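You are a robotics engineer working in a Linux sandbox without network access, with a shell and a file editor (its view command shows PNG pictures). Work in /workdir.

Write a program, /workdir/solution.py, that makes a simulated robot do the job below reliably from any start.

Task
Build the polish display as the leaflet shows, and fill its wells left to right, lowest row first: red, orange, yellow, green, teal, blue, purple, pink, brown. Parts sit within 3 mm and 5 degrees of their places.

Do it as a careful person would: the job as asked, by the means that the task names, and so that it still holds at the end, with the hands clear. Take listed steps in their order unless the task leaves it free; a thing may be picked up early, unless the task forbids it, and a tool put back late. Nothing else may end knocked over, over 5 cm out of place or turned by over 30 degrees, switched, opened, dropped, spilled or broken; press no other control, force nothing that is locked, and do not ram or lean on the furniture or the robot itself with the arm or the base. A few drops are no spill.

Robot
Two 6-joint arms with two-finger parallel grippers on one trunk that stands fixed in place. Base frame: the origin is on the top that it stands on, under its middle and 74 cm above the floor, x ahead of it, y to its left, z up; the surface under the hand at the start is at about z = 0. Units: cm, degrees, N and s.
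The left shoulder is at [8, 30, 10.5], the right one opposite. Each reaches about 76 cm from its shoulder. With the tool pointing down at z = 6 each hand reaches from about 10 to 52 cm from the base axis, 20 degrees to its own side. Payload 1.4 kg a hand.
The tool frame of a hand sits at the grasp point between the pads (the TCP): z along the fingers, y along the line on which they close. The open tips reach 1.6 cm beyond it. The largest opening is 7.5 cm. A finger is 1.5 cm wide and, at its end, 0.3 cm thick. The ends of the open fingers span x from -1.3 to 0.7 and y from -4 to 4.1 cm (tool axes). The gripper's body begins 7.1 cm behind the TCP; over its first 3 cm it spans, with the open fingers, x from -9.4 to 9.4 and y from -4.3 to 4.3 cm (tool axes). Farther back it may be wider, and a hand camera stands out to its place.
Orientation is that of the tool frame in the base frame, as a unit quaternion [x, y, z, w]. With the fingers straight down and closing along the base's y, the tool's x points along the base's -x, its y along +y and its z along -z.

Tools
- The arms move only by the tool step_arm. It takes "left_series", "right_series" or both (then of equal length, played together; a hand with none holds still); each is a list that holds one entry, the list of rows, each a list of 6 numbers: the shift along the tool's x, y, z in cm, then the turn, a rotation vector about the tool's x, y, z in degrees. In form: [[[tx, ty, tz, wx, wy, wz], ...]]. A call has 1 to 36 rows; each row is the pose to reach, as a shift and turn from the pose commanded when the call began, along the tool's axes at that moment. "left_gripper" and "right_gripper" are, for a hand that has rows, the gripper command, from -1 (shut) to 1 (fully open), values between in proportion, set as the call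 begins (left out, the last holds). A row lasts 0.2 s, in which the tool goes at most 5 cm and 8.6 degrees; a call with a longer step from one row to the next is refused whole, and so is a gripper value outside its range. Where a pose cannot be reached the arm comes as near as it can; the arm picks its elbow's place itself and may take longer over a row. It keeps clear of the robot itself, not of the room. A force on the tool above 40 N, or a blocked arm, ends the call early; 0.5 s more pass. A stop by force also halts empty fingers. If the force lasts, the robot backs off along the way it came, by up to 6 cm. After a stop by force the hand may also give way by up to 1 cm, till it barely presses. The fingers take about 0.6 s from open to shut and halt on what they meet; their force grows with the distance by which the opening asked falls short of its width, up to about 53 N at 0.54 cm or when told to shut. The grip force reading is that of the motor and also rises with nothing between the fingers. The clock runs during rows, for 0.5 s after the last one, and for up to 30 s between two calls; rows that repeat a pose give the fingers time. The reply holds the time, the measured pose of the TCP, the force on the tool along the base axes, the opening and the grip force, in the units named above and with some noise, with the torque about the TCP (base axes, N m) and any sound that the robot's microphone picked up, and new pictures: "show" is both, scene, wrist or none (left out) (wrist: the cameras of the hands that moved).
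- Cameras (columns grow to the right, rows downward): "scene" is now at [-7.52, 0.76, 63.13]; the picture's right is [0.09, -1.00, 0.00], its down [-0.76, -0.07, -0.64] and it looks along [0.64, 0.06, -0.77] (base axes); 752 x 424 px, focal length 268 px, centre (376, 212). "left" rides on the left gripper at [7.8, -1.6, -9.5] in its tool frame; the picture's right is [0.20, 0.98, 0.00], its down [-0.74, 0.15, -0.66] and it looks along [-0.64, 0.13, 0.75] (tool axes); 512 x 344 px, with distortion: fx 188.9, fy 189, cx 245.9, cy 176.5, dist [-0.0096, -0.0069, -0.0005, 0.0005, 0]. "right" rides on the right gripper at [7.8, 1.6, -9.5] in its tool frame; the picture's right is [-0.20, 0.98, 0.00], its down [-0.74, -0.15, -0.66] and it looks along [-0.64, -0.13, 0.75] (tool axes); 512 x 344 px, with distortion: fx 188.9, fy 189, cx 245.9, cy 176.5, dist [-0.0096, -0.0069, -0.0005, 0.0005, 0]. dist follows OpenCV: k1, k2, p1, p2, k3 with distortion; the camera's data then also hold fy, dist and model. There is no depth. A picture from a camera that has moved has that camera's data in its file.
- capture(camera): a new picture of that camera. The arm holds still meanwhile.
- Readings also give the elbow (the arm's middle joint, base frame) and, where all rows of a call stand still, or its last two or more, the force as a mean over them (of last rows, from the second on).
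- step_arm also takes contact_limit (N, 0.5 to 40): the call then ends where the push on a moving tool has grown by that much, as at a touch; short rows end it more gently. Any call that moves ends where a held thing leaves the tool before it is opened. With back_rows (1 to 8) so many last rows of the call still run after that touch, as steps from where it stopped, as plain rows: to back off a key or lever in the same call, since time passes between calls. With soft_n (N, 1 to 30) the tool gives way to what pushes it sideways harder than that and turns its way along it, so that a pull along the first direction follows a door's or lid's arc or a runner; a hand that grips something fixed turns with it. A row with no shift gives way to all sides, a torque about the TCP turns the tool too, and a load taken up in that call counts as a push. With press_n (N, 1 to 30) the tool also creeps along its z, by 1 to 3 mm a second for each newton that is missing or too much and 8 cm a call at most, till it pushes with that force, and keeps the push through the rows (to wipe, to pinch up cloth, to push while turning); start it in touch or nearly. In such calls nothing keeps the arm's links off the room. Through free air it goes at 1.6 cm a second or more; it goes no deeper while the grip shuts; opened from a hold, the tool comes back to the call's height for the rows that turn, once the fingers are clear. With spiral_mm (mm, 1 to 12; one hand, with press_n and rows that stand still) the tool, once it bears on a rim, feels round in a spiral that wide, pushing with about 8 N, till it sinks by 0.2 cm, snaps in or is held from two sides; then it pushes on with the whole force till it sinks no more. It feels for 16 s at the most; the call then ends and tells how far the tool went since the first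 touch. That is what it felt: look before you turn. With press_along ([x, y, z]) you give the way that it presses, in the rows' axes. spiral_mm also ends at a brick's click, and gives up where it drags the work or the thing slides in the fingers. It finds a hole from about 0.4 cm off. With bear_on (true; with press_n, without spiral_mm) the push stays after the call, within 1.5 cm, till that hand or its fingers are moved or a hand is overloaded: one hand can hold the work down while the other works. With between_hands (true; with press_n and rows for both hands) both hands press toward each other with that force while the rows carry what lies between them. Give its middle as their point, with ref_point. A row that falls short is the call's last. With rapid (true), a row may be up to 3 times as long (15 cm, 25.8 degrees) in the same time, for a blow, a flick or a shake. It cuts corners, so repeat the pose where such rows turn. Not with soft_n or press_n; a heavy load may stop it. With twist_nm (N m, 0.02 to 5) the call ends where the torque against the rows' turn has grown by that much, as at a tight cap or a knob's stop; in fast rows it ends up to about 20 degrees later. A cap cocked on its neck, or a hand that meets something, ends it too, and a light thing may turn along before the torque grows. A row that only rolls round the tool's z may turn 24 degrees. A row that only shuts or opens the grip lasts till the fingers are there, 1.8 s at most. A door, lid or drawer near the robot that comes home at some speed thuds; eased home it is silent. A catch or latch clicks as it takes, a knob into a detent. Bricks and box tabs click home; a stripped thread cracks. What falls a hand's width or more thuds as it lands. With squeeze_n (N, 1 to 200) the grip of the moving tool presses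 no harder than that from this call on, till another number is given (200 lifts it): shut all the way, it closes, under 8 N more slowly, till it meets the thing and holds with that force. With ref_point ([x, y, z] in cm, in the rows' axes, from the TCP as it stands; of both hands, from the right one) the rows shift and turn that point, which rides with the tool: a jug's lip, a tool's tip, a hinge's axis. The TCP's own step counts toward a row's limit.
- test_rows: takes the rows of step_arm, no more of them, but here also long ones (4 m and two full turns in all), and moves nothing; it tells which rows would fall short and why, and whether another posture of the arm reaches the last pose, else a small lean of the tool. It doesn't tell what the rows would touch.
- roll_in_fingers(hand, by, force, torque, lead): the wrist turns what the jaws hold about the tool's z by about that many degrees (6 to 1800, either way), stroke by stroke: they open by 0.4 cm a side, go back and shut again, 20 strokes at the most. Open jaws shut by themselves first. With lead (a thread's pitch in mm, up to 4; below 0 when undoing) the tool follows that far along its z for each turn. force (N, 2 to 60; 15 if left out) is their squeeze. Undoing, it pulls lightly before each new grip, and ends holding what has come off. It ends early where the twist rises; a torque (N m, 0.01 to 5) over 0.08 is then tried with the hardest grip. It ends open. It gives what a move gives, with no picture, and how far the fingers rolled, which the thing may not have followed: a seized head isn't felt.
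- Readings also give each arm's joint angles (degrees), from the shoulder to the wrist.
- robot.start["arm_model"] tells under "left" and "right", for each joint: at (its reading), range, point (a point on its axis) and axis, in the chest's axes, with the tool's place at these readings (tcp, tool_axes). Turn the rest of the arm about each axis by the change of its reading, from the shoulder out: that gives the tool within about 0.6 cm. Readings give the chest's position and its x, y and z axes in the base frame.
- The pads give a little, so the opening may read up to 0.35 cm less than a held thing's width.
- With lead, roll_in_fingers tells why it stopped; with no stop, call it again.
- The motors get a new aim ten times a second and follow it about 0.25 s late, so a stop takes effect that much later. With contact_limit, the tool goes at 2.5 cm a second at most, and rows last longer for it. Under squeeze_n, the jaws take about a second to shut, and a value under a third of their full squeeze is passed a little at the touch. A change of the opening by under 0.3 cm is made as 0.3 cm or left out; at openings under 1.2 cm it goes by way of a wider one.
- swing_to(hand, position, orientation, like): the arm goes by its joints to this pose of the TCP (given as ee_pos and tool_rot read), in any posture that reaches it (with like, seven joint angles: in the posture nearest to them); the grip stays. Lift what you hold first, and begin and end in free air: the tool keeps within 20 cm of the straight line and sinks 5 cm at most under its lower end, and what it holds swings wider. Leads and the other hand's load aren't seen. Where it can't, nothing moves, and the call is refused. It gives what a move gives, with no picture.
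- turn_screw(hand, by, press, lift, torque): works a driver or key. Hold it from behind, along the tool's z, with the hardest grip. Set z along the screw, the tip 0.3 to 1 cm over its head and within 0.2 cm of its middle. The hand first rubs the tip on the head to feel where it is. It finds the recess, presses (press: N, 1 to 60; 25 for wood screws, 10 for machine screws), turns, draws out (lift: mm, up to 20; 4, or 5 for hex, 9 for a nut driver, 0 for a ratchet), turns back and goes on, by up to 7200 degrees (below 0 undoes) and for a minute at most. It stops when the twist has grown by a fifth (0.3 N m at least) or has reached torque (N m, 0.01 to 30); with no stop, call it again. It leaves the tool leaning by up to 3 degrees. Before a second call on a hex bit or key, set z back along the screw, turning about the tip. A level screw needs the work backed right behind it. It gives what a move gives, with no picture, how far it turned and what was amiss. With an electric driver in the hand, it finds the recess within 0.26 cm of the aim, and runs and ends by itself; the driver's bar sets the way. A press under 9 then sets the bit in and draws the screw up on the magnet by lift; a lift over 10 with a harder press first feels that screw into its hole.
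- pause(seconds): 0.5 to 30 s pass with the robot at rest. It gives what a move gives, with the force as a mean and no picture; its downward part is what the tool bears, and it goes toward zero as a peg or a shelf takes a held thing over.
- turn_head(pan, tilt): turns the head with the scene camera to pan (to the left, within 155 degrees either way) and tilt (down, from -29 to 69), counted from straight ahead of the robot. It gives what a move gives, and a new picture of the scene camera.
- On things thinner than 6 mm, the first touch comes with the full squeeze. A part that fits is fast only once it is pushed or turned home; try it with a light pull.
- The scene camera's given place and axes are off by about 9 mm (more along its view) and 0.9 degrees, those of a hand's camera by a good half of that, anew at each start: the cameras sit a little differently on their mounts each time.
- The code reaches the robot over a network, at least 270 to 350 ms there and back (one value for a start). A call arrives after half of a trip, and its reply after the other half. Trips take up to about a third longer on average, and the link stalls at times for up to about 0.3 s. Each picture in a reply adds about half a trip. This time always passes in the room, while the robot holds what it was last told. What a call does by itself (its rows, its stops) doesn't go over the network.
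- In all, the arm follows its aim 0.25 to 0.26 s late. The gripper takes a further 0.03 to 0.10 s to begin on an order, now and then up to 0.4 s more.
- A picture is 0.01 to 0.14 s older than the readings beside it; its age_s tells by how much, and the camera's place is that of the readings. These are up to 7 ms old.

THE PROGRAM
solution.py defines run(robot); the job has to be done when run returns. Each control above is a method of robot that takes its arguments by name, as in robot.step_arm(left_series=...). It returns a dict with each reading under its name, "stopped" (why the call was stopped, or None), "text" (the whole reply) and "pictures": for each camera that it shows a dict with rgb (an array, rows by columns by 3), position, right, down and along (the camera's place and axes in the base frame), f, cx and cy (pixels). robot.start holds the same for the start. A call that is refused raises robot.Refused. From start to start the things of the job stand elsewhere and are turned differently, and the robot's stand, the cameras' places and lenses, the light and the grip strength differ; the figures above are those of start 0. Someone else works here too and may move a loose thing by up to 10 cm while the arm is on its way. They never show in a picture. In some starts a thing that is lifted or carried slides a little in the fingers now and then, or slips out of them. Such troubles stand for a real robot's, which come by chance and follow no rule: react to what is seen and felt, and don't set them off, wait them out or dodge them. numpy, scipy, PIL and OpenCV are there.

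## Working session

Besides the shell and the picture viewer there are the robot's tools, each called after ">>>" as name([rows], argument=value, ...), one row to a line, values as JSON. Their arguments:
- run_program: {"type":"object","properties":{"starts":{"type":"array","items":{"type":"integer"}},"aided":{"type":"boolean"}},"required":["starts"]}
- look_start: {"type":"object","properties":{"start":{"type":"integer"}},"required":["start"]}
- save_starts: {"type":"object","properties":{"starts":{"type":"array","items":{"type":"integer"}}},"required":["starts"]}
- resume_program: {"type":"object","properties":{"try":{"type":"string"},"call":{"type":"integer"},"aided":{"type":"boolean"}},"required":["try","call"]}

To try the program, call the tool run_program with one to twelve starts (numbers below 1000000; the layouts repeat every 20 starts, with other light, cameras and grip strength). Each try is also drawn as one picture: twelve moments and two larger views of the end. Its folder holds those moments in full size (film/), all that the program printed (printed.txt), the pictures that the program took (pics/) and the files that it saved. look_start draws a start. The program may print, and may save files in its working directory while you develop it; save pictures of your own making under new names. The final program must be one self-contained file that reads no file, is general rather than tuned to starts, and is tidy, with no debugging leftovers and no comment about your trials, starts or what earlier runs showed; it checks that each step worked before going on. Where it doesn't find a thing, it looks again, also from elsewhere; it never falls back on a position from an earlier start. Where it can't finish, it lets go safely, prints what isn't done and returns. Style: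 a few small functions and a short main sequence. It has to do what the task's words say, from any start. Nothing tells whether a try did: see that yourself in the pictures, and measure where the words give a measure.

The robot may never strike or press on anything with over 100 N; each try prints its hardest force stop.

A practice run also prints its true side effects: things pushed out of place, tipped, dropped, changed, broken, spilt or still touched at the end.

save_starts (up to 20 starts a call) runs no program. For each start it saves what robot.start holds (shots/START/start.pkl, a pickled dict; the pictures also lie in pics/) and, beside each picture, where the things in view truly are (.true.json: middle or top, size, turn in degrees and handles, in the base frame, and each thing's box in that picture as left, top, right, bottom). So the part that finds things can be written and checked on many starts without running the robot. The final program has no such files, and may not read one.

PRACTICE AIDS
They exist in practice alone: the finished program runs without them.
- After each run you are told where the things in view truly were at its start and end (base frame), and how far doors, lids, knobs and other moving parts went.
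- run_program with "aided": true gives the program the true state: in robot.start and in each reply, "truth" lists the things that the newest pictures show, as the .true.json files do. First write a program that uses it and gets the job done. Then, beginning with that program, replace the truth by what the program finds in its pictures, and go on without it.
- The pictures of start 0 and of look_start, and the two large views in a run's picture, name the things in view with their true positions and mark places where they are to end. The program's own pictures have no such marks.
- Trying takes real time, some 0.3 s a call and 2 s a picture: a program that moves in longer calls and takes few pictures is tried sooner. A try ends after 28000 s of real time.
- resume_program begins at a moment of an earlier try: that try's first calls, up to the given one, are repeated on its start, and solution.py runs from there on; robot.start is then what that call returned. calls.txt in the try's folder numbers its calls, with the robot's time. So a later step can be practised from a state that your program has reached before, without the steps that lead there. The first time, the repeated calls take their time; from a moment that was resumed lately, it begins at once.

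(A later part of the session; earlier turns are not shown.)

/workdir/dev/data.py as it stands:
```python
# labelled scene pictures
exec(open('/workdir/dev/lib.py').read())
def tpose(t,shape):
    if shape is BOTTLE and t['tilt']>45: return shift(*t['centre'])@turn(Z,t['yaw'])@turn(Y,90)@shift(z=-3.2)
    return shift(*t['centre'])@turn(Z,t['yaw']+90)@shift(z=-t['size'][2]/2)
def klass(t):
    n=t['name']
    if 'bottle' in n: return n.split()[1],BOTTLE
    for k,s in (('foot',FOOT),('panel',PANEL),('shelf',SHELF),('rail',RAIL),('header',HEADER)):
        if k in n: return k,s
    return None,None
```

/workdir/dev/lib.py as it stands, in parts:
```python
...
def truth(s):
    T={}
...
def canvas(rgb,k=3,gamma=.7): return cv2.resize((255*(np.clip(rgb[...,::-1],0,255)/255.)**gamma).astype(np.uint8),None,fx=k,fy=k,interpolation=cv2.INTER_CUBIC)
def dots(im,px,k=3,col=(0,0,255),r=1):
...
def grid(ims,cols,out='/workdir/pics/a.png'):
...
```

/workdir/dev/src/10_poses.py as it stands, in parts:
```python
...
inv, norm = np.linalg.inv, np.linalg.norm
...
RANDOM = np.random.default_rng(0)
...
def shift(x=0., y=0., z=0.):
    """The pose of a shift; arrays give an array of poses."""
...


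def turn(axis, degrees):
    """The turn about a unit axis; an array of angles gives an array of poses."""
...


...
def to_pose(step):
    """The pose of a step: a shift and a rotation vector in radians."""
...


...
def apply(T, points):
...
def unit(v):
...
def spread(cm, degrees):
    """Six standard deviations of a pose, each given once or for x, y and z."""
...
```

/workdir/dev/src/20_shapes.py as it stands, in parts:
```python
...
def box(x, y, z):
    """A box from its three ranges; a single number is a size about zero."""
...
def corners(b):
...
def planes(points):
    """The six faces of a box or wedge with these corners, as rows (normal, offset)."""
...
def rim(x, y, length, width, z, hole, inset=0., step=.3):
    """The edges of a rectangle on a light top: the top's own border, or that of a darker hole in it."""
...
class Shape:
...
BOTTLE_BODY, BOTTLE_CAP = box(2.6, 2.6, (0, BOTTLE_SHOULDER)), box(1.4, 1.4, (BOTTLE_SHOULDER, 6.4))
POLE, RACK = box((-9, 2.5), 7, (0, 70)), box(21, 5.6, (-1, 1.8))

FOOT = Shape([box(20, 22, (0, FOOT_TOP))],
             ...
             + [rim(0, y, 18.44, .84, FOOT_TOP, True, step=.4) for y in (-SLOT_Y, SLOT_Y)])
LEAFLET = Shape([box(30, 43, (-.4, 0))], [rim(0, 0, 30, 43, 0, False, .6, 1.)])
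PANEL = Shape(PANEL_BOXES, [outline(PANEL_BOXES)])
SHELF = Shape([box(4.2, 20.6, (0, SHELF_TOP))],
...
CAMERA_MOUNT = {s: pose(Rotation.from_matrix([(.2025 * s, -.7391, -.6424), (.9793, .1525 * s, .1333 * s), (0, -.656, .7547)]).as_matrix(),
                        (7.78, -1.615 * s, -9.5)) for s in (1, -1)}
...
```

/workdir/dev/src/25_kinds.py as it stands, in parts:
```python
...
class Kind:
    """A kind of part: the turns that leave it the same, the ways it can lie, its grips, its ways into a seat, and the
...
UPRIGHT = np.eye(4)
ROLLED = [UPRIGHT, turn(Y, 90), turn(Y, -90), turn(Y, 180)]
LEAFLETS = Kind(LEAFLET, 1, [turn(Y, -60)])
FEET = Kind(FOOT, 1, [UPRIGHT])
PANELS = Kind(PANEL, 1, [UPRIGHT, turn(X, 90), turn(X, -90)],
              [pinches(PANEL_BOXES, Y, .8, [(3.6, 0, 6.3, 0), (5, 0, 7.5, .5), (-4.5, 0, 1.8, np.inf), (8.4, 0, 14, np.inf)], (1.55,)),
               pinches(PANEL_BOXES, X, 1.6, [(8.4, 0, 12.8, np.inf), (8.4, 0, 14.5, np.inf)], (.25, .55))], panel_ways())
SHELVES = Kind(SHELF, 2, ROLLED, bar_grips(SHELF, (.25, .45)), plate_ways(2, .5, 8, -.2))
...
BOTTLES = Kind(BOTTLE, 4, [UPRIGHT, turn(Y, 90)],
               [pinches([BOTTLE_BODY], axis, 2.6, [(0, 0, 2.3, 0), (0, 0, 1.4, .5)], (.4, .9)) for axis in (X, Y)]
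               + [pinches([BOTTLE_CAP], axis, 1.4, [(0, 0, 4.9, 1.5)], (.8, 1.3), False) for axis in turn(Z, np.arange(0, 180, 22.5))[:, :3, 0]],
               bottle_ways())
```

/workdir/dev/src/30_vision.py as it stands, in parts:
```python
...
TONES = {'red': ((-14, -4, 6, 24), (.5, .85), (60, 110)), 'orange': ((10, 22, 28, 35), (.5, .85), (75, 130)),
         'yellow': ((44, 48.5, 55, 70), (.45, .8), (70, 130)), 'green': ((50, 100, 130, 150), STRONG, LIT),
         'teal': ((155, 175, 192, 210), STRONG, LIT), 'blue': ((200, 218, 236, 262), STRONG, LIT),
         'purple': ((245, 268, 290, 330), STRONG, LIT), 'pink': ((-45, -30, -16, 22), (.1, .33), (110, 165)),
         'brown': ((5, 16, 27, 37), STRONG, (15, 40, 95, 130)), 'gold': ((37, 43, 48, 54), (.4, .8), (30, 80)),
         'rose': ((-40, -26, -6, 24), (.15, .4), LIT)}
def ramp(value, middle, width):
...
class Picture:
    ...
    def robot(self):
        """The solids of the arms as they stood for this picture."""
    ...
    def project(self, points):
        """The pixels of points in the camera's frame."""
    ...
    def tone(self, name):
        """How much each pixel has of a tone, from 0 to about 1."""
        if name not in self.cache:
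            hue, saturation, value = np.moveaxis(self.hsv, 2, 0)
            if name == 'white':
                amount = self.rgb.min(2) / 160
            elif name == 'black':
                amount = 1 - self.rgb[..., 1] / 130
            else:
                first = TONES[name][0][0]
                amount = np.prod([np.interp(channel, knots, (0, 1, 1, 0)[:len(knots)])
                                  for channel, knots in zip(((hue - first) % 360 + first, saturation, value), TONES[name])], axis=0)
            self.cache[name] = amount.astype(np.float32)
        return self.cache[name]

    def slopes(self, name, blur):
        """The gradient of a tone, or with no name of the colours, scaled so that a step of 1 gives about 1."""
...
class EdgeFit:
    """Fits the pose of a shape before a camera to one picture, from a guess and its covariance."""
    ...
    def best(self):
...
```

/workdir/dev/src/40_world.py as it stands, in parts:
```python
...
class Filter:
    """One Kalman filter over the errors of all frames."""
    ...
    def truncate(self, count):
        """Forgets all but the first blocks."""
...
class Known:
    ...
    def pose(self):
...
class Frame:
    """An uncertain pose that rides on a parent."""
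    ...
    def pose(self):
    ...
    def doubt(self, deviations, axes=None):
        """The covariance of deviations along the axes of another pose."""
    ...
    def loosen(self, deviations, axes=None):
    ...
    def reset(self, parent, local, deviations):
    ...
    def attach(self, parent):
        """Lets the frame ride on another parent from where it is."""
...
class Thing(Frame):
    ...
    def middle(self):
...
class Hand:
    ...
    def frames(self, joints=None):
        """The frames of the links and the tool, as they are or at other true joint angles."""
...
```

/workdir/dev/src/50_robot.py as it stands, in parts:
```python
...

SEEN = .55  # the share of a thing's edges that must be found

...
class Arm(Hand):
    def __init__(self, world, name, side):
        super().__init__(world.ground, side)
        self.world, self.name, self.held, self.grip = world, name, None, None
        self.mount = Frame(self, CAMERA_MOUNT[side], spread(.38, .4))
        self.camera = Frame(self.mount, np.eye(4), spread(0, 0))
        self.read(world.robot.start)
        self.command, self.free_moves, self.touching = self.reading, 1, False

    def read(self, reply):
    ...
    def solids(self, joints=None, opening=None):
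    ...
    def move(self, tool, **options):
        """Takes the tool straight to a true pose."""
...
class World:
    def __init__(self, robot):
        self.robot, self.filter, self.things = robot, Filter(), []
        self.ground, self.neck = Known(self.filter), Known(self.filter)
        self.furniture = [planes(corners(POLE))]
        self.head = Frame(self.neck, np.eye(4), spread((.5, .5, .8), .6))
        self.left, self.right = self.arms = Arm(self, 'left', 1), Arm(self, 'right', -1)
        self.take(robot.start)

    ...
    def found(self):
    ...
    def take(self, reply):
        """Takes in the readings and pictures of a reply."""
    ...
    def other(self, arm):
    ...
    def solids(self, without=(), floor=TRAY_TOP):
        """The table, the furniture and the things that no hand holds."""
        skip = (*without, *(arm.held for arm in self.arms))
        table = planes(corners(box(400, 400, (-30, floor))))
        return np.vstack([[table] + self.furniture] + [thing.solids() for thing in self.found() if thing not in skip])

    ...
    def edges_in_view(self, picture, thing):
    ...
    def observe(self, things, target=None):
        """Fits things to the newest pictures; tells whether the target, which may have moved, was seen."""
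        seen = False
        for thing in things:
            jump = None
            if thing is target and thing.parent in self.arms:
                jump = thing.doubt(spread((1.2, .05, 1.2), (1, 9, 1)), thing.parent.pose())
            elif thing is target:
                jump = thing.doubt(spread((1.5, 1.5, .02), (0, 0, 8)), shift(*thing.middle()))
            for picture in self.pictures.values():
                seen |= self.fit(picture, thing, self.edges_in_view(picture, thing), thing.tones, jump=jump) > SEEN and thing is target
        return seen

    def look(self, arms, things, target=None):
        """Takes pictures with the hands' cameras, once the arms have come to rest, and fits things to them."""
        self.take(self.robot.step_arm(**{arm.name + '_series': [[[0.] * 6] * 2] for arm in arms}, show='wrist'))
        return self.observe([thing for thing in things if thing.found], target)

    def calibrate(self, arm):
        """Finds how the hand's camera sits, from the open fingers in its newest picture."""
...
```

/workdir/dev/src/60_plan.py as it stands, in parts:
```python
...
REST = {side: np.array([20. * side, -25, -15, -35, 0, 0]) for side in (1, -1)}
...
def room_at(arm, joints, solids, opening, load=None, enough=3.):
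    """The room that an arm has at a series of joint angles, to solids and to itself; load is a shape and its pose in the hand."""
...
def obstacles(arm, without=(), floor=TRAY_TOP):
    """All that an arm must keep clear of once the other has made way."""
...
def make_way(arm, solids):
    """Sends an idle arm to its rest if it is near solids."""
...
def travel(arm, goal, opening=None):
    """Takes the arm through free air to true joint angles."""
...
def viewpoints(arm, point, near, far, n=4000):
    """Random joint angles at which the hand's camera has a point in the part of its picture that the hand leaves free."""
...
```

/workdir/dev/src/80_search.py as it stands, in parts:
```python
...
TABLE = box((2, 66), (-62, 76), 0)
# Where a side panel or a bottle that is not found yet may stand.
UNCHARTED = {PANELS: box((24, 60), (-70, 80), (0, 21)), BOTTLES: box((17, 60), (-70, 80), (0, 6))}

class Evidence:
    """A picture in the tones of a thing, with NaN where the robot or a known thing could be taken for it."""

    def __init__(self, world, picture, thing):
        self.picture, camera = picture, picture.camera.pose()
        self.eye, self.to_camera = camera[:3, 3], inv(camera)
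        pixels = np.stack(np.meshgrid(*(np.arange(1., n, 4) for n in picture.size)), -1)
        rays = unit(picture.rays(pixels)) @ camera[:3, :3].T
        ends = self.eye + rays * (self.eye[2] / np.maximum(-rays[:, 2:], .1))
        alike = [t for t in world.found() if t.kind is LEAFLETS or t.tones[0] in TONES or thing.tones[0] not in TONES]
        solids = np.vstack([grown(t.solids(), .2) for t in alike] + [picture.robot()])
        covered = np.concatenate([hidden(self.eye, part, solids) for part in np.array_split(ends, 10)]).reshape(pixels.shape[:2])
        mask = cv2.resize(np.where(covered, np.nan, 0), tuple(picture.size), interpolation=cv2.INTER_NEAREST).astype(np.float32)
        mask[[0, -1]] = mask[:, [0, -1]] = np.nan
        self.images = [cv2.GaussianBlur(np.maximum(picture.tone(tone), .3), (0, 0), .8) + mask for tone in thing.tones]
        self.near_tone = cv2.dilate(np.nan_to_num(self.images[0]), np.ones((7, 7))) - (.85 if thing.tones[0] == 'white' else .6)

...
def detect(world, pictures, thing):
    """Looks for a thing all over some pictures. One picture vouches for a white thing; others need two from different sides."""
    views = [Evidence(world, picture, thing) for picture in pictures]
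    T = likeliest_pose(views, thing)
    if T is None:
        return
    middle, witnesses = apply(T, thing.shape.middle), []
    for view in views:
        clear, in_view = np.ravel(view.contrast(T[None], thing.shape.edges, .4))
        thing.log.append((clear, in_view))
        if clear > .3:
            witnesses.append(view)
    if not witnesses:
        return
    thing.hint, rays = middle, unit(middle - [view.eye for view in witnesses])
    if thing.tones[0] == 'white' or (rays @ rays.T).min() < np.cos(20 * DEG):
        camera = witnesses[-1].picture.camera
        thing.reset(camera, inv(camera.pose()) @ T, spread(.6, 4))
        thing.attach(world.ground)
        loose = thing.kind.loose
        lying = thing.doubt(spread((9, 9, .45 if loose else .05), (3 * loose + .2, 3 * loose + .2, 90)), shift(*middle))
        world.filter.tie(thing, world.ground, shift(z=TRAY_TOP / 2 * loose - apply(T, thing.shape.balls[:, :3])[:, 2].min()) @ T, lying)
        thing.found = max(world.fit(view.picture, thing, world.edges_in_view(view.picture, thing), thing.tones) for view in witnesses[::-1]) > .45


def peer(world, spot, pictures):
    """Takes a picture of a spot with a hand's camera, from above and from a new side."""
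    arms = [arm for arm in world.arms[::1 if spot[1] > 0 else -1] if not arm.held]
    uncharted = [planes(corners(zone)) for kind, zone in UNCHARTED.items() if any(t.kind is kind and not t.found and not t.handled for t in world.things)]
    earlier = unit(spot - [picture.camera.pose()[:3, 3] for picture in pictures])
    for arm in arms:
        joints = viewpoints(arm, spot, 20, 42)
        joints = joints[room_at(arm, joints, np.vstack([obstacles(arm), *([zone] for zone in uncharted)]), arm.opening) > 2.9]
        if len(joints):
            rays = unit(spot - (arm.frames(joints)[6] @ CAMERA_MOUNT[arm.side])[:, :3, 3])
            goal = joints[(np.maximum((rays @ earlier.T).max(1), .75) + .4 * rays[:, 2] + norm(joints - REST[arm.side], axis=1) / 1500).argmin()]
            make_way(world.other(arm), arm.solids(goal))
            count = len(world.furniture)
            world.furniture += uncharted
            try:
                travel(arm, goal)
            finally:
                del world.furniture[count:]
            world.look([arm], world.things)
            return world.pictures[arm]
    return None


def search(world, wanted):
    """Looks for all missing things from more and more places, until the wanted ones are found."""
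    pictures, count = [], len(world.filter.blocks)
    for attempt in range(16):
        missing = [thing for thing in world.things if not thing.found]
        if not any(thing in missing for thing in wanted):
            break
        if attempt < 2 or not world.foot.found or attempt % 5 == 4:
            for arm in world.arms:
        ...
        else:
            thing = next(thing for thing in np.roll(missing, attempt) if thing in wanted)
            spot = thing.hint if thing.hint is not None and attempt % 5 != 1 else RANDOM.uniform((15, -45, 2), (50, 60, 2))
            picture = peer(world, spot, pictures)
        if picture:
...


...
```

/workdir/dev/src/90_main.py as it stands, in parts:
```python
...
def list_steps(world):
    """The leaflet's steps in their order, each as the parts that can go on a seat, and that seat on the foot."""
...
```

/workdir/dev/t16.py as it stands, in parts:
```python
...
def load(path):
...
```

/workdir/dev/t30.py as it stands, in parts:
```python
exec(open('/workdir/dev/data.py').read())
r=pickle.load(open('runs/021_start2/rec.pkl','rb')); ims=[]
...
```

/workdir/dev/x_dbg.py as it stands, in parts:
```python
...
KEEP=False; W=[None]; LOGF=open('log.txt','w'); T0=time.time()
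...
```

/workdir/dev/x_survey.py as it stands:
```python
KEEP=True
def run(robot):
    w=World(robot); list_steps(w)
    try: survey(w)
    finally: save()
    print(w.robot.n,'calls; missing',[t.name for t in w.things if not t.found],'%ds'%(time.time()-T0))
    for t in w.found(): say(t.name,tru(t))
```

View /workdir/pics/a.png

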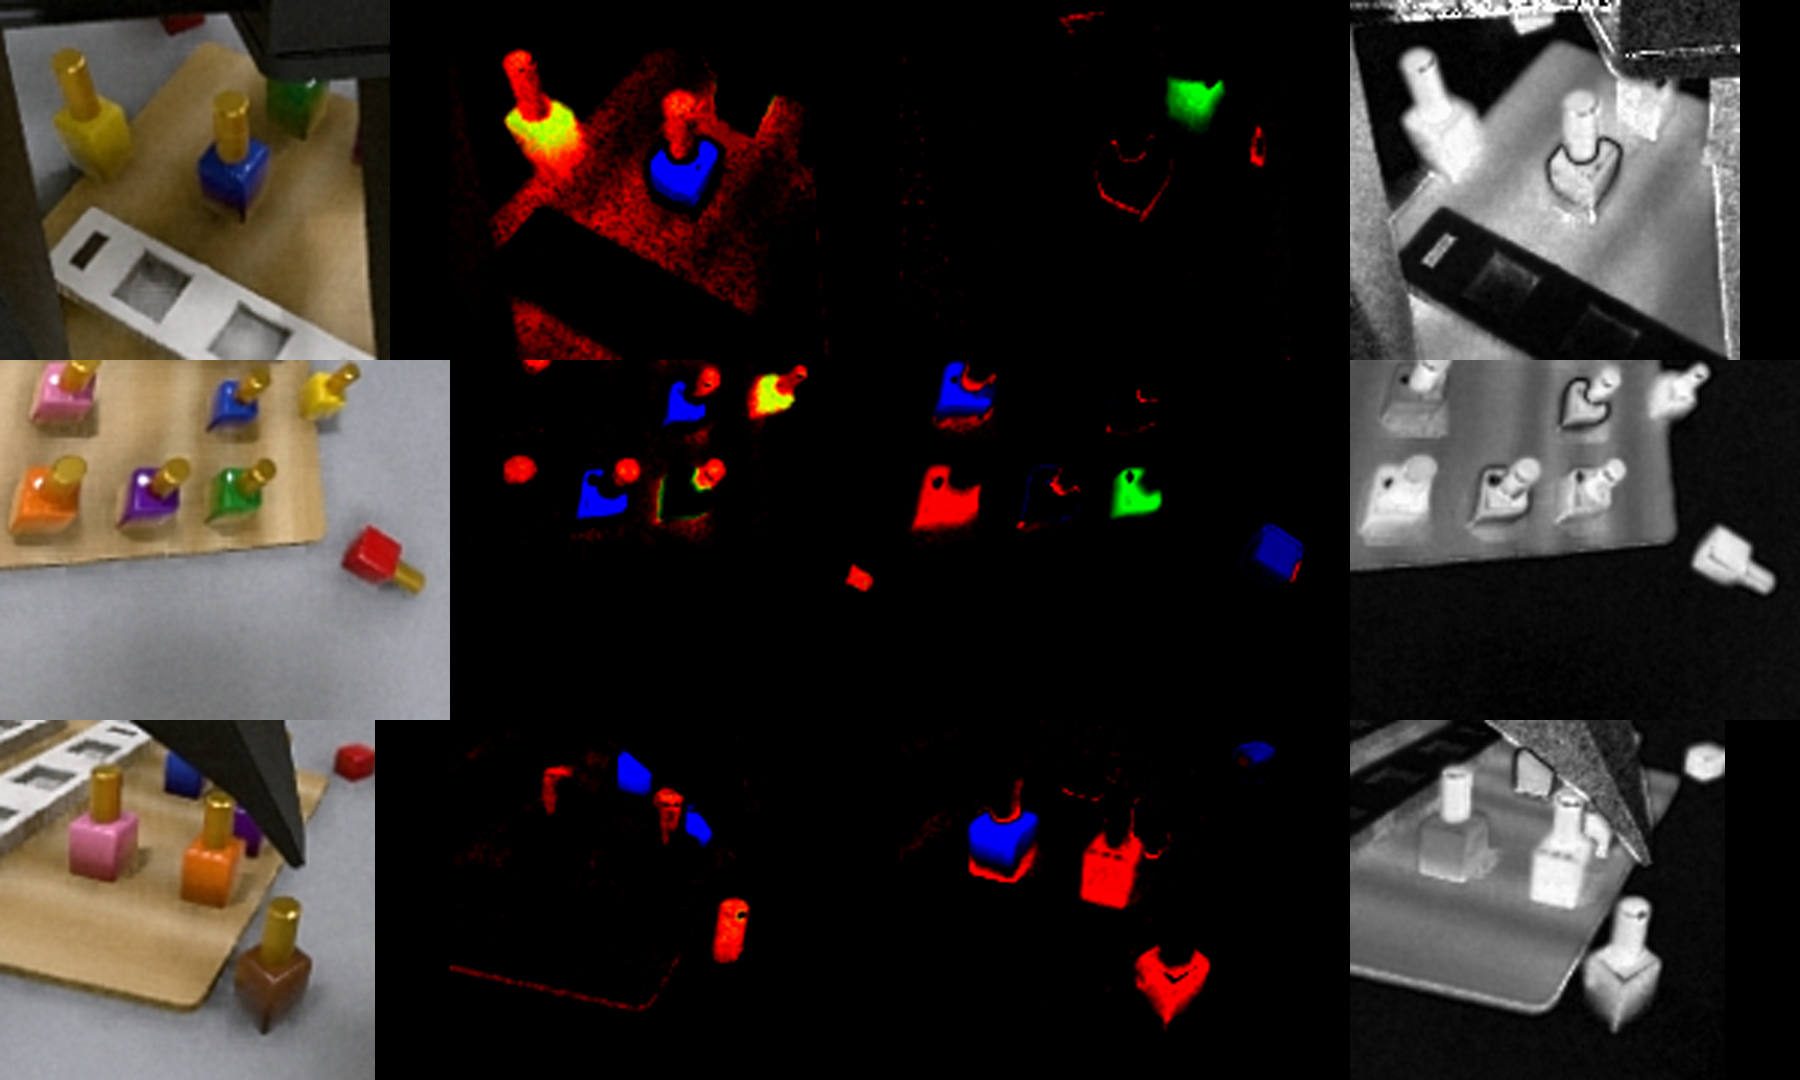

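```bash
cd /workdir && python3 - <<'EOF'
p='/workdir/dev/src/30_vision.py'; s=open(p).read()
s=s.replace('''for channel, knots in zip(((hue - first) % 360 + first, saturation, value), TONES[name])], axis=0)
''','''for channel, knots in zip(((hue - first) % 360 + first, saturation, value), TONES[name])], axis=0)
                # Glossy faces mirror their surroundings and lose their hue, but most stay more vivid than those.
                vivid = ramp(saturation, .65, .6) * ramp(value, 45, 40) * (name not in ('pink', 'rose'))
                amount = amount + .4 * (1 - amount) * vivid
''')
s=s.replace("(.1, .33), (110, 165))","(.1, .33), (70, 165))")
open(p,'w').write(s)
p='/workdir/dev/src/20_shapes.py'; s=open(p).read()
s=s.replace("box(30, 43, (-.4, 0))","box(30, 43, (-8, 0))")
s=s.replace("POLE, RACK = box((-9, 2.5), 7, (0, 70)), box(21, 5.6, (-1, 1.8))","POLE, RACK = box((-9, 2.5), 7, (0, 70)), box(21, 5.6, (-1, 1.8))\nWALLS = box((35, 99), 300, 200), box(300, (57, 99), 200)  # behind and to the left of the foot's middle")
open(p,'w').write(s)
p='/workdir/dev/src/25_kinds.py'; s=open(p).read()
s=s.replace("LEAFLETS = Kind(LEAFLET, 1, [turn(Y, -60)])\n","LEAFLETS = Kind(LEAFLET, 1, [UPRIGHT])\n")
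open(p,'w').write(s)
p='/workdir/dev/src/20_shapes.py'; s=open(p).read()
s=s.replace("LEAFLET = Shape([box(30, 43, (-8, 0))], [rim(0, 0, 30, 43, 0, False, .6, 1.)])\n","""LEAFLET = Shape([box(30, 43, (-.4, 0))], [rim(0, 0, 30, 43, 0, False, .6, 1.)])
""")
open(p,'w').write(s)
p='/workdir/dev/src/25_kinds.py'; s=open(p).read()
s=s.replace("LEAFLETS = Kind(LEAFLET, 1, [UPRIGHT])\n","LEAFLETS = Kind(LEAFLET, 1, [turn(Y, -60)])\n")
open(p,'w').write(s)
p='/workdir/dev/src/50_robot.py'; s=open(p).read()
s=s.replace("SEEN = .55 ","SEEN = .45 ")
s=s.replace("        return np.vstack([[table] + self.furniture] + [","""        walls = [planes(corners(wall) + self.foot.middle()) for wall in WALLS if self.foot.found]
        return np.vstack([[table] + walls + self.furniture] + [""")
s=s.replace("""        for thing in things:
            jump = None""","""        for thing in things:
            if not thing.found or thing.kind is LEAFLETS:
                continue
            jump = None""")
s=s.replace("self.observe([thing for thing in things if thing.found], target)","self.observe(things, target)")
open(p,'w').write(s)
p='/workdir/dev/src/80_search.py'; s=open(p).read()
s=s.replace("np.maximum(picture.tone(tone), .3)","np.maximum(picture.tone(tone), .25)")
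s=s.replace("""        lying = thing.doubt(spread((9, 9, .45 if loose else .05), (3 * loose + .2, 3 * loose + .2, 90)), shift(*middle))""","""        height, tilt = (.05, .2) if thing.kind is FEET else (.5, 3)
        lying = thing.doubt(spread((9, 9, height), (tilt, tilt, 90)), shift(*middle))""")
s=s.replace("""            spot = thing.hint if thing.hint is not None and attempt % 5 != 1 else RANDOM.uniform((15, -45, 2), (50, 60, 2))
            picture = peer(world, spot, pictures)""","""            spot = thing.hint if thing.hint is not None and attempt % 5 != 1 else RANDOM.uniform((15, -45, 2), (50, 60, 2))
            picture = peer(world, spot, pictures)""")
s=s.replace("""    arms = [arm for arm in world.arms[::1 if spot[1] > 0 else -1] if not arm.held]
""","""    arms = [arm for arm in world.arms[::1 if spot[1] > 0 else -1] if not arm.held]
""")
open(p,'w').write(s)
EOF
python3 - <<'EOF'
p='/workdir/dev/src/80_search.py'; s=open(p).read()
a=s.index('def peer(')
s=s[:a]+'''def peer(arm, spot, pictures):
    """Takes a picture of a spot with a hand's camera, from above and from a new side; None if it can't get there."""
    world = arm.world
    joints = viewpoints(arm, spot, 22, 42, 8000)
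    joints = joints[room_at(arm, joints, obstacles(arm), arm.opening) > 2.9]
    if arm.held or not len(joints):
        return None
    eyes = (arm.frames(joints)[6] @ CAMERA_MOUNT[arm.side])[:, :3, 3]
    rays, earlier = unit(spot - eyes), unit(spot - [picture.camera.pose()[:3, 3] for picture in pictures])
    goal = joints[(np.maximum((rays @ earlier.T).max(1), .85) + .4 * rays[:, 2] + norm(joints - REST[arm.side], axis=1) / 1500).argmin()]
    make_way(world.other(arm), arm.solids(goal))
    travel(arm, goal)
    world.look([arm], world.things)
    return world.pictures[arm]


def overview(world, pan):
    """Takes a picture with the head's camera."""
    world.take(world.robot.turn_head(pan=pan, tilt=55))
    world.observe(world.things)
    return world.pictures[world.head]


def search_pictures(world, wanted, pictures):
    """Takes pictures from more and more places, mostly of the spots where the wanted things seem to be."""
    for arm in world.arms:
        if not arm.held:
            travel(arm, REST[arm.side])
    for pan in (20, -15, 0, 40, -35):
        if len(pictures) < 2 or not world.foot.found:
            yield overview(world, pan)
    for arm in world.arms:
        if not arm.aligned:
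            arm.aligned = True
            yield peer(arm, world.foot.middle() + 8 * arm.side * Y, pictures)
    for attempt in range(12):
        hints = [thing.hint for thing in wanted if not thing.found and thing.hint is not None]
        spot = hints[attempt % len(hints)] if hints and attempt % 3 < 2 else world.foot.middle() + RANDOM.uniform((-20, -50, 2), (15, 45, 2))
        near, far = world.arms[::1 if spot[1] > 0 else -1]
        yield peer(near, spot, pictures) or peer(far, spot, pictures)


def search(world, wanted):
    """Looks for all missing things until the wanted ones are found."""
    pictures, count = [], len(world.filter.blocks)
    source = filter(None, search_pictures(world, wanted, pictures))
    while not all(thing.found for thing in wanted) and (picture := next(source, None)):
        picture.camera = Frame(picture.camera, np.eye(4), spread(0, 0))
        picture.camera.attach(world.ground)
        pictures.append(picture)
        for thing in world.things:
            if not thing.found:
                thing.log = []
                detect(world, pictures[:2] + pictures[2:][-4:], thing)
    world.filter.truncate(count)


def survey(world):
    """Learns how the hands' cameras sit, lifts the hands out of the way and finds the parts."""
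    for arm in world.arms:
        world.calibrate(arm)
    for arm in world.arms:
        arm.move(shift(0, -2 * arm.side, 6) @ arm.pose() @ turn(Y, -20))
    world.surveying = True
    search(world, world.things)
    world.surveying = False
'''
a=s.index('# Where a side panel'); b=s.index('class Evidence')
s=s[:a]+'\n\n'+s[b:]
open(p,'w').write(s)
p='/workdir/dev/src/50_robot.py'; s=open(p).read()
s=s.replace("""        return np.vstack([[table] + walls + self.furniture] + [""","""        unfound = {thing.kind for thing in self.things if not thing.found and self.surveying and self.foot.found}
        zones = [planes(corners(zone)) for kind, zone in UNCHARTED.items() if kind in unfound]
        return np.vstack([[table] + walls + zones + self.furniture] + [""")
s=s.replace("""SEEN = .45 ""","""UNCHARTED = {PANELS: box((24, 60), (-70, 80), (0, 21)), BOTTLES: box((17, 60), (-70, 80), (0, 6))}  # where unfound ones may stand
SEEN = .45 """)
s=s.replace("self.robot, self.filter, self.things = robot, Filter(), []","self.robot, self.filter, self.things, self.surveying = robot, Filter(), [], False")
s=s.replace("self.command, self.free_moves, self.touching = self.reading, 1, False","self.command, self.free_moves, self.touching, self.aligned = self.reading, 1, False, False")
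open(p,'w').write(s)
EOF
dev/build.sh dev/x_dbg.py dev/x_survey.py
```

```text
(no output)
```

>>> run_program(starts=[2,10], aided=true)

```text
start 2: the program ran to its end; ended at 128 s after 18 calls; force stops 0; side effects: none; picture: runs/022_start2/film.png
truly, at the start (base frame, cm): marble display foot middle [38.4, 5.7, 0.9], turned -88.0 degrees; stepped side panel middle [37.3, 44.0, 11.0], turned -90.0 degrees; stepped side panel middle [37.3, 38.6, 11.0], turned -90.0 degrees; white display shelf middle [39.4, 21.3, 1.6], turned 179.0 degrees; square red gel bottle middle [54.9, -40.5, 1.3], turned 143.0 degrees; square orange gel bottle middle [32.1, -35.4, 4.0], turned -90.0 degrees; square yellow gel bottle middle [50.0, -27.7, 4.0], turned -92.0 degrees; white display shelf middle [37.3, -15.0, 1.6], turned 0.0 degrees; square green gel bottle middle [42.5, -35.4, 4.0], turned -90.0 degrees; square teal gel bottle middle [18.1, -17.2, 3.2], turned -27.0 degrees; square blue gel bottle middle [42.5, -29.2, 4.0], turned -90.0 degrees; white display shelf middle [37.3, -22.2, 1.6], turned 0.0 degrees; square purple gel bottle middle [37.3, -35.4, 4.0], turned -90.0 degrees; square pink gel bottle middle [32.1, -29.2, 4.0], turned -90.0 degrees; square brown gel bottle middle [25.8, -41.0, 3.2], turned 58.0 degrees; gold front rail middle [37.3, 29.0, 1.7], turned 0.0 degrees
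truly, at the end (base frame, cm): marble display foot middle [38.4, 5.7, 0.9], turned -88.0 degrees; stepped side panel middle [37.3, 44.0, 11.0], turned -90.0 degrees; stepped side panel middle [37.3, 38.6, 11.0], turned -90.0 degrees; white display shelf middle [39.4, 21.3, 1.6], turned 179.0 degrees; square red gel bottle middle [54.9, -40.5, 1.3], turned 143.0 degrees; square orange gel bottle middle [32.1, -35.4, 4.0], turned -90.0 degrees; square yellow gel bottle middle [50.0, -27.7, 4.0], turned -92.0 degrees; white display shelf middle [37.3, -15.0, 1.6], turned 0.0 degrees; square green gel bottle middle [42.5, -35.4, 4.0], turned -90.0 degrees; square teal gel bottle middle [18.1, -17.2, 3.2], turned -27.0 degrees; square blue gel bottle middle [42.5, -29.2, 4.0], turned -90.0 degrees; white display shelf middle [37.3, -22.2, 1.6], turned 0.0 degrees; square purple gel bottle middle [37.3, -35.4, 4.0], turned -90.0 degrees; square pink gel bottle middle [32.1, -29.2, 4.0], turned -90.0 degrees; square brown gel bottle middle [25.8, -41.0, 3.2], turned 58.0 degrees; gold front rail middle [37.3, 29.0, 1.7], turned 0.0 degrees
18 calls; missing [] 100s

start 10: the program ran to its end; ended at 176 s after 27 calls; force stops 0; side effects: none; picture: runs/022_start10/film.png
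truly, at the start (base frame, cm): marble display foot middle [37.9, 22.7, 0.9], turned -80.0 degrees; stepped side panel middle [36.7, 63.3, 11.0], turned -91.0 degrees; stepped side panel middle [36.7, 57.9, 11.0], turned -91.0 degrees; white display shelf middle [36.5, 42.7, 1.6], turned -1.0 degrees; square red gel bottle middle [41.5, -9.9, 4.0], turned -134.0 degrees; square orange gel bottle middle [32.1, -15.4, 4.0], turned -90.0 degrees; square yellow gel bottle middle [49.9, -22.8, 1.3], turned 12.0 degrees; white display shelf middle [37.3, 5.0, 1.6], turned 0.0 degrees; square green gel bottle middle [55.4, -11.2, 1.2], turned -45.0 degrees; square teal gel bottle middle [16.6, 0.2, 3.2], turned -148.0 degrees; square blue gel bottle middle [39.0, -17.6, 4.0], turned -106.0 degrees; white display shelf middle [37.3, -2.2, 1.6], turned 0.0 degrees; square purple gel bottle middle [44.3, -18.1, 4.0], turned 140.0 degrees; square pink gel bottle middle [32.1, -9.2, 4.0], turned -90.0 degrees; square brown gel bottle middle [7.1, -7.2, 3.2], turned 58.0 degrees; gold front rail middle [29.6, 47.8, 1.7], turned -5.0 degrees
truly, at the end (base frame, cm): marble display foot middle [37.9, 22.7, 0.9], turned -80.0 degrees; stepped side panel middle [36.7, 63.3, 11.0], turned -91.0 degrees; stepped side panel middle [36.7, 57.9, 11.0], turned -91.0 degrees; white display shelf middle [36.5, 42.7, 1.6], turned -1.0 degrees; square red gel bottle middle [41.5, -9.9, 4.0], turned -134.0 degrees; square orange gel bottle middle [32.1, -15.4, 4.0], turned -90.0 degrees; square yellow gel bottle middle [49.9, -22.8, 1.3], turned 12.0 degrees; white display shelf middle [37.3, 5.0, 1.6], turned 0.0 degrees; square green gel bottle middle [55.4, -11.2, 1.2], turned -45.0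 degrees; square teal gel bottle middle [16.6, 0.2, 3.2], turned -148.0 degrees; square blue gel bottle middle [39.0, -17.6, 4.0], turned -106.0 degrees; white display shelf middle [37.3, -2.2, 1.6], turned 0.0 degrees; square purple gel bottle middle [44.3, -18.1, 4.0], turned 140.0 degrees; square pink gel bottle middle [32.1, -9.2, 4.0], turned -90.0 degrees; square brown gel bottle middle [7.1, -7.2, 3.2], turned 58.0 degrees; gold front rail middle [29.6, 47.8, 1.7], turned -5.0 degrees
27 calls; missing [] 128s
```

```bash
cd /workdir && for s in 2 10; do grep -v hint runs/022_start$s/log.txt | cut -c1-150 | head -n -18; done
```

```text
[5]   see scene 
[5]   detect leaflet FOUND - 0.53/0.91 0.3s
[5]   detect foot FOUND T[38.4, 5.7, 0.9] y-88 t0 d[-0.52  0.05  0.01] t0 0.85/1.00 0.3s
[5]   detect shelf FOUND T[37.3, -22.2, 1.6] y0 t0 d[-0.71 -0.01 -0.36] t0 0.94/1.00 0.4s
[5]   detect shelf FOUND T[37.3, -15.0, 1.6] y0 t0 d[-0.6   0.   -0.35] t0 0.93/1.00 0.3s
[5]   detect shelf FOUND T[39.4, 21.3, 1.6] y179 t0 d[-0.15  0.13 -0.11] t2 0.92/1.00 0.3s
[6]   see scene foot 0.94 shel 1.00 shel 1.00 shel 1.00
[8]   see left foot 0.94 shel 1.00
[8]   detect rail FOUND T[37.3, 29.0, 1.7] y0 t0 d[ 0.25 -0.27 -0.05] t0 0.94/0.99 0.91/0.99 0.59/0.62 0.8s
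[10]   see right foot 0.94 shel 1.00 shel 1.00 shel 1.00 rail 1.00
[12]   see left foot 0.98 shel 0.99 shel 0.95 shel 0.99 rail 0.60
[12]   detect side panel FOUND T[37.3, 44.0, 11.0] y-90 t0 d[ 0.42 -0.21 -0.27] t4 0.46/0.97 0.52/0.94 0.00/0.02 0.07/0.39 0.55/0.87 1.3s
[12]   detect side panel FOUND T[37.3, 38.6, 11.0] y-90 t0 d[ 0.35 -0.35 -0.31] t0 0.51/0.70 0.52/0.68 0.06/0.13 0.16/0.28 0.66/0.91 1.1s
[12]   detect red bottle FOUND T[54.9, -40.5, 1.3] y143 t90 d[-0.09 -0.6  -0.13] t91 0.70/0.99 0.74/0.99 0.00/0.00 0.00/0.00 0.42/0.99 1.3s
[12]   detect yellow bottle FOUND T[50.0, -27.7, 4.0] y-92 t0 d[ 0.   -0.57 -0.24] t0 0.70/0.99 0.77/0.99 0.00/0.00 0.00/0.00 0.44/0.63 1.3s
[14]   see right shel 0.99 red 0.81 yell 0.62
[14]   detect orange bottle FOUND T[32.1, -35.4, 4.0] y-90 t0 d[ 0.89 -0.29 -0.55] t4 0.77/0.99 0.83/0.99 0.00/0.00 0.00/0.00 0.00/0.00 0.55/0.99 1.6s
[14]   detect green bottle FOUND T[42.5, -35.4, 4.0] y-90 t0 d[ 0.15 -0.33 -0.27] t2 0.66/0.99 0.66/0.96 0.00/0.00 0.00/0.00 0.00/0.00 0.89/0.99 1.6s
[14]   detect blue bottle FOUND T[42.5, -29.2, 4.0] y-90 t0 d[ 0.15  0.04 -0.13] t7 0.62/0.99 0.63/0.99 0.00/0.00 0.00/0.00 0.00/0.00 0.75/0.99 1.5s
[14]   detect purple bottle FOUND T[37.3, -35.4, 4.0] y-90 t0 d[-0.09 -0.29 -0.16] t1 0.32/0.68 0.22/0.55 0.00/0.00 0.00/0.00 0.00/0.00 0.84/0.99 1.5s
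[14]   detect pink bottle FOUND T[32.1, -29.2, 4.0] y-90 t0 d[-0.24 -0.03 -0.06] t5 0.38/0.89 0.52/0.94 0.00/0.00 0.00/0.00 0.00/0.00 0.52/0.99 1.6s
[14]   detect brown bottle FOUND T[25.8, -41.0, 3.2] y58 t0 d[-0.31 -0.34  0.36] t6 0.82/0.99 0.83/0.99 0.00/0.00 0.00/0.00 0.00/0.00 0.67/0.99 1.5s
[16]   see right shel 0.99 red 0.82 oran 0.29 yell 0.69 gree 0.64 blue 0.25 purp 0.50 brow 0.50
[16]   detect header FOUND - 0.40/0.99 0.32/0.99 0.27/0.85 0.88/0.90 0.00/0.00 0.00/0.00 1.2s
[18]   see right foot 0.92 side 0.96 side 0.59 shel 1.00 shel 0.99 shel 0.90 rail 0.79 red 0.86 oran 0.19 gree 0.60 purp 0.59 pink 0.32 brow 0.40 head
[18]   detect teal bottle FOUND T[18.1, -17.2, 3.2] y-27 t0 d[ 0.27  0.14 -0.18] t5 0.79/0.99 0.78/0.99 0.00/0.00 0.00/0.00 0.00/0.00 0.83/0.99 1.5s
[5]   see scene 
[5]   detect leaflet FOUND - 0.73/0.99 0.3s
[5]   detect foot FOUND T[37.9, 22.7, 0.9] y-80 t0 d[ 1.26 -0.22 -0.01] t0 0.79/1.00 0.2s
[5]   detect shelf FOUND T[37.3, -2.2, 1.6] y0 t0 d[ 1.37 -0.03 -0.17] t0 0.88/1.00 0.3s
[5]   detect shelf FOUND T[37.3, 5.0, 1.6] y0 t0 d[ 1.41 -0.01 -0.21] t0 0.88/1.00 0.3s
[5]   detect shelf FOUND T[36.5, 42.7, 1.6] y-1 t0 d[-3.72  0.02 -0.16] t2 0.44/1.00 0.3s
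[6]   see scene foot 0.95 shel 1.00 shel 1.00 shel 0.59
[8]   see left foot 0.94 shel 1.00 shel 0.79
[8]   detect green bottle FOUND T[55.4, -11.2, 1.2] y-45 t92 d[-0.25  0.11  0.14] t94 0.77/0.99 0.78/0.99 0.39/0.69 1.0s
[8]   detect teal bottle FOUND T[16.6, 0.2, 3.2] y-148 t0 d[-0.11 -0.03  0.02] t0 0.67/0.99 0.71/0.99 0.36/0.57 0.9s
[10]   see right foot 0.97 shel 0.98 shel 1.00 shel 0.54 gree 0.79
[10]   detect rail FOUND T[29.6, 47.8, 1.7] y-5 t0 d[ 0.01 -0.01 -0.03] t0 0.77/0.88 0.84/0.92 0.09/0.10 0.54/0.99 0.9s
[10]   detect header FOUND - 0.84/0.86 0.98/0.99 0.00/0.00 0.50/0.55 0.9s
[12]   see left foot 0.93 shel 0.57 rail 0.49 teal 0.60 head 0.95
[14]   see left foot 0.95 shel 0.91 shel 0.93 shel 0.68 rail 0.59 gree 0.63 head 0.59
[14]   detect side panel FOUND T[36.7, 57.9, 11.0] y-91 t0 d[ 0.46  0.16 -0.78] t3 0.06/0.16 0.20/0.45 0.00/0.00 0.25/0.45 0.76/1.00 0.64/1.00 1.4s
[14]   detect side panel FOUND T[36.7, 63.3, 11.0] y-91 t0 d[-0.09  0.02 -0.52] t4 0.00/0.00 0.11/0.17 0.00/0.00 0.21/0.28 0.84/1.00 0.67/0.97 1.8s
[17]   see left foot 0.93 side 0.23 side 0.43 shel 0.57 rail 0.69 teal 0.98 head 0.83
[19]   see right gree 0.88
[19]   detect red bottle FOUND T[41.5, -9.9, 4.0] y-134 t0 d[-0.05  0.2  -0.25] t4 0.60/0.99 0.57/0.99 0.00/0.00 0.00/0.00 0.00/0.00 0.82/0.99 1.4s
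[19]   detect orange bottle FOUND T[32.1, -15.4, 4.0] y-90 t0 d[-0.3  -0.05 -0.05] t3 0.79/0.99 0.81/0.99 0.00/0.00 0.00/0.00 0.00/0.00 0.62/0.99 1.4s
[19]   detect yellow bottle FOUND T[49.9, -22.8, 1.3] y12 t91 d[-0.08 -0.23 -0.16] t90 0.61/0.99 0.57/0.99 0.00/0.00 0.00/0.00 0.00/0.00 0.96/0.99 1.5
[19]   detect blue bottle FOUND T[39.0, -17.6, 4.0] y-106 t0 d[-0.08 -0.12 -0.39] t0 0.51/0.79 0.47/0.83 0.00/0.00 0.00/0.00 0.00/0.00 0.93/0.99 1.4s
[19]   detect pink bottle FOUND T[32.1, -9.2, 4.0] y-90 t0 d[-0.25  0.07 -0.14] t5 0.50/0.99 0.53/0.99 0.00/0.00 0.00/0.00 0.00/0.00 0.46/0.94 1.5s
[21]   see right foot 0.96 side 0.46 side 0.85 shel 0.99 shel 1.00 shel 0.69 rail 0.40 red 0.65 oran 0.47 yell 0.96 gree 0.88 blue 0.56 pink 0.50 head
[21]   detect purple bottle FOUND T[44.3, -18.1, 4.0] y140 t0 d[-0.15 -0.14  0.08] t3 0.20/0.31 0.21/0.32 0.00/0.00 0.00/0.00 0.85/0.99 0.86/0.99 1.5s
[25]   see left foot 1.00 side 0.34 side 0.45 shel 0.46 rail 0.44 head 0.87
[27]   see right foot 0.88 shel 0.99 shel 0.68 rail 1.00 oran 0.87 teal 0.67 pink 0.51 head 1.00
[27]   detect brown bottle FOUND T[7.1, -7.2, 3.2] y58 t0 d[-0.2   0.05  0.05] t3 0.64/0.99 0.58/0.99 0.00/0.00 0.00/0.00 0.00/0.00 0.67/0.99 1.5s
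```

```bash
cd /workdir
cat > dev/replay.py <<'EOF'
exec(open('/workdir/dev/data.py').read())
class R: pass
def truth_world(start0,TT):
    r=R(); r.start=start0; w=World(r); list_steps(w)
    for a in w.arms: w.calibrate(a)
    for t in TT:
        k,sh=klass(t)
        if not k: continue
        th=[x for x in w.things if x.name.replace('side ','').split()[0]==k and not x.found][0]; T=tpose(t,sh); ok=min(t['tilt']%90,-t['tilt']%90)<2
        th.reset(w.ground,T,spread(0,0)); th.loosen(spread((.04,.04,.03 if ok else .3),(.1 if ok else 8,.1 if ok else 3,.4)),shift(*th.middle())); th.found=True; th.true=T
    return w
EOF
cat > dev/t31.py <<'EOF'
exec(open('/workdir/dev/replay.py').read())
ims=[]
for run,s in (('021',2),('022',2),('022',10)):
    rec=pickle.load(open(f'runs/{run}_start{s}/rec.pkl','rb')); w=truth_world(rec[0][2],truth(s))
    B=[t for t in w.found() if t.kind is BOTTLES]
    for _,_,r in rec[1:]:
        w.take(r)
        if not w.pictures: continue
        w.observe([t for t in w.things if t.kind in (FEET,SHELVES)]); 
        for key,p in w.pictures.items():
            if key is w.head: continue
            for b in B:
                e=w.edges_in_view(p,b); C=inv(p.camera.pose()); d=norm(apply(C,b.middle()))
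                if len(e)>70 and d<27:
                    T=C@b.true; EF=EdgeFit(p,e,b.tones,T,b.doubt(spread((.4,.4,.4),.01))); sh,_,_,stp=EF.best(); T=T@to_pose(stp)
                    c=p.project(apply(T,b.shape.middle)); k=200*d/(9*189); M=np.array([[k,0,100-k*c[0]],[0,k,100-k*c[1]]])
                    im=canvas(cv2.warpAffine(p.rgb,M,(200,200),flags=cv2.INTER_CUBIC),1,.8)
                    raw=im.copy(); dots(im,p.project(apply(T,e[:,:3]))@M[:,:2].T+M[:,2],1,(0,0,0),.6)
                    ims.append(np.vstack([raw[::-1,::-1],im[::-1,::-1]])); print(b.name,round(d),round(sh,2),stp[:3])
grid(ims[:18],9)
EOF
python3 dev/t31.py
```

```text
teal bottle 26 0.65 [-0.16  0.1  -0.14]
orange bottle 26 0.23 [ 1.18  0.24 -0.35]
orange bottle 22 0.58 [ 0.21 -0.01 -0.03]
green bottle 27 0.65 [ 0.22  0.04 -0.09]
purple bottle 24 0.38 [0.83 0.33 0.46]
teal bottle 23 0.58 [ 0.26 -0.17 -0.54]
red bottle 26 0.58 [-0.08 -0.16 -0.12]
orange bottle 26 0.46 [-0.27 -0.48 -0.41]
brown bottle 25 0.55 [ 0.16 -0.05 -0.25]
```

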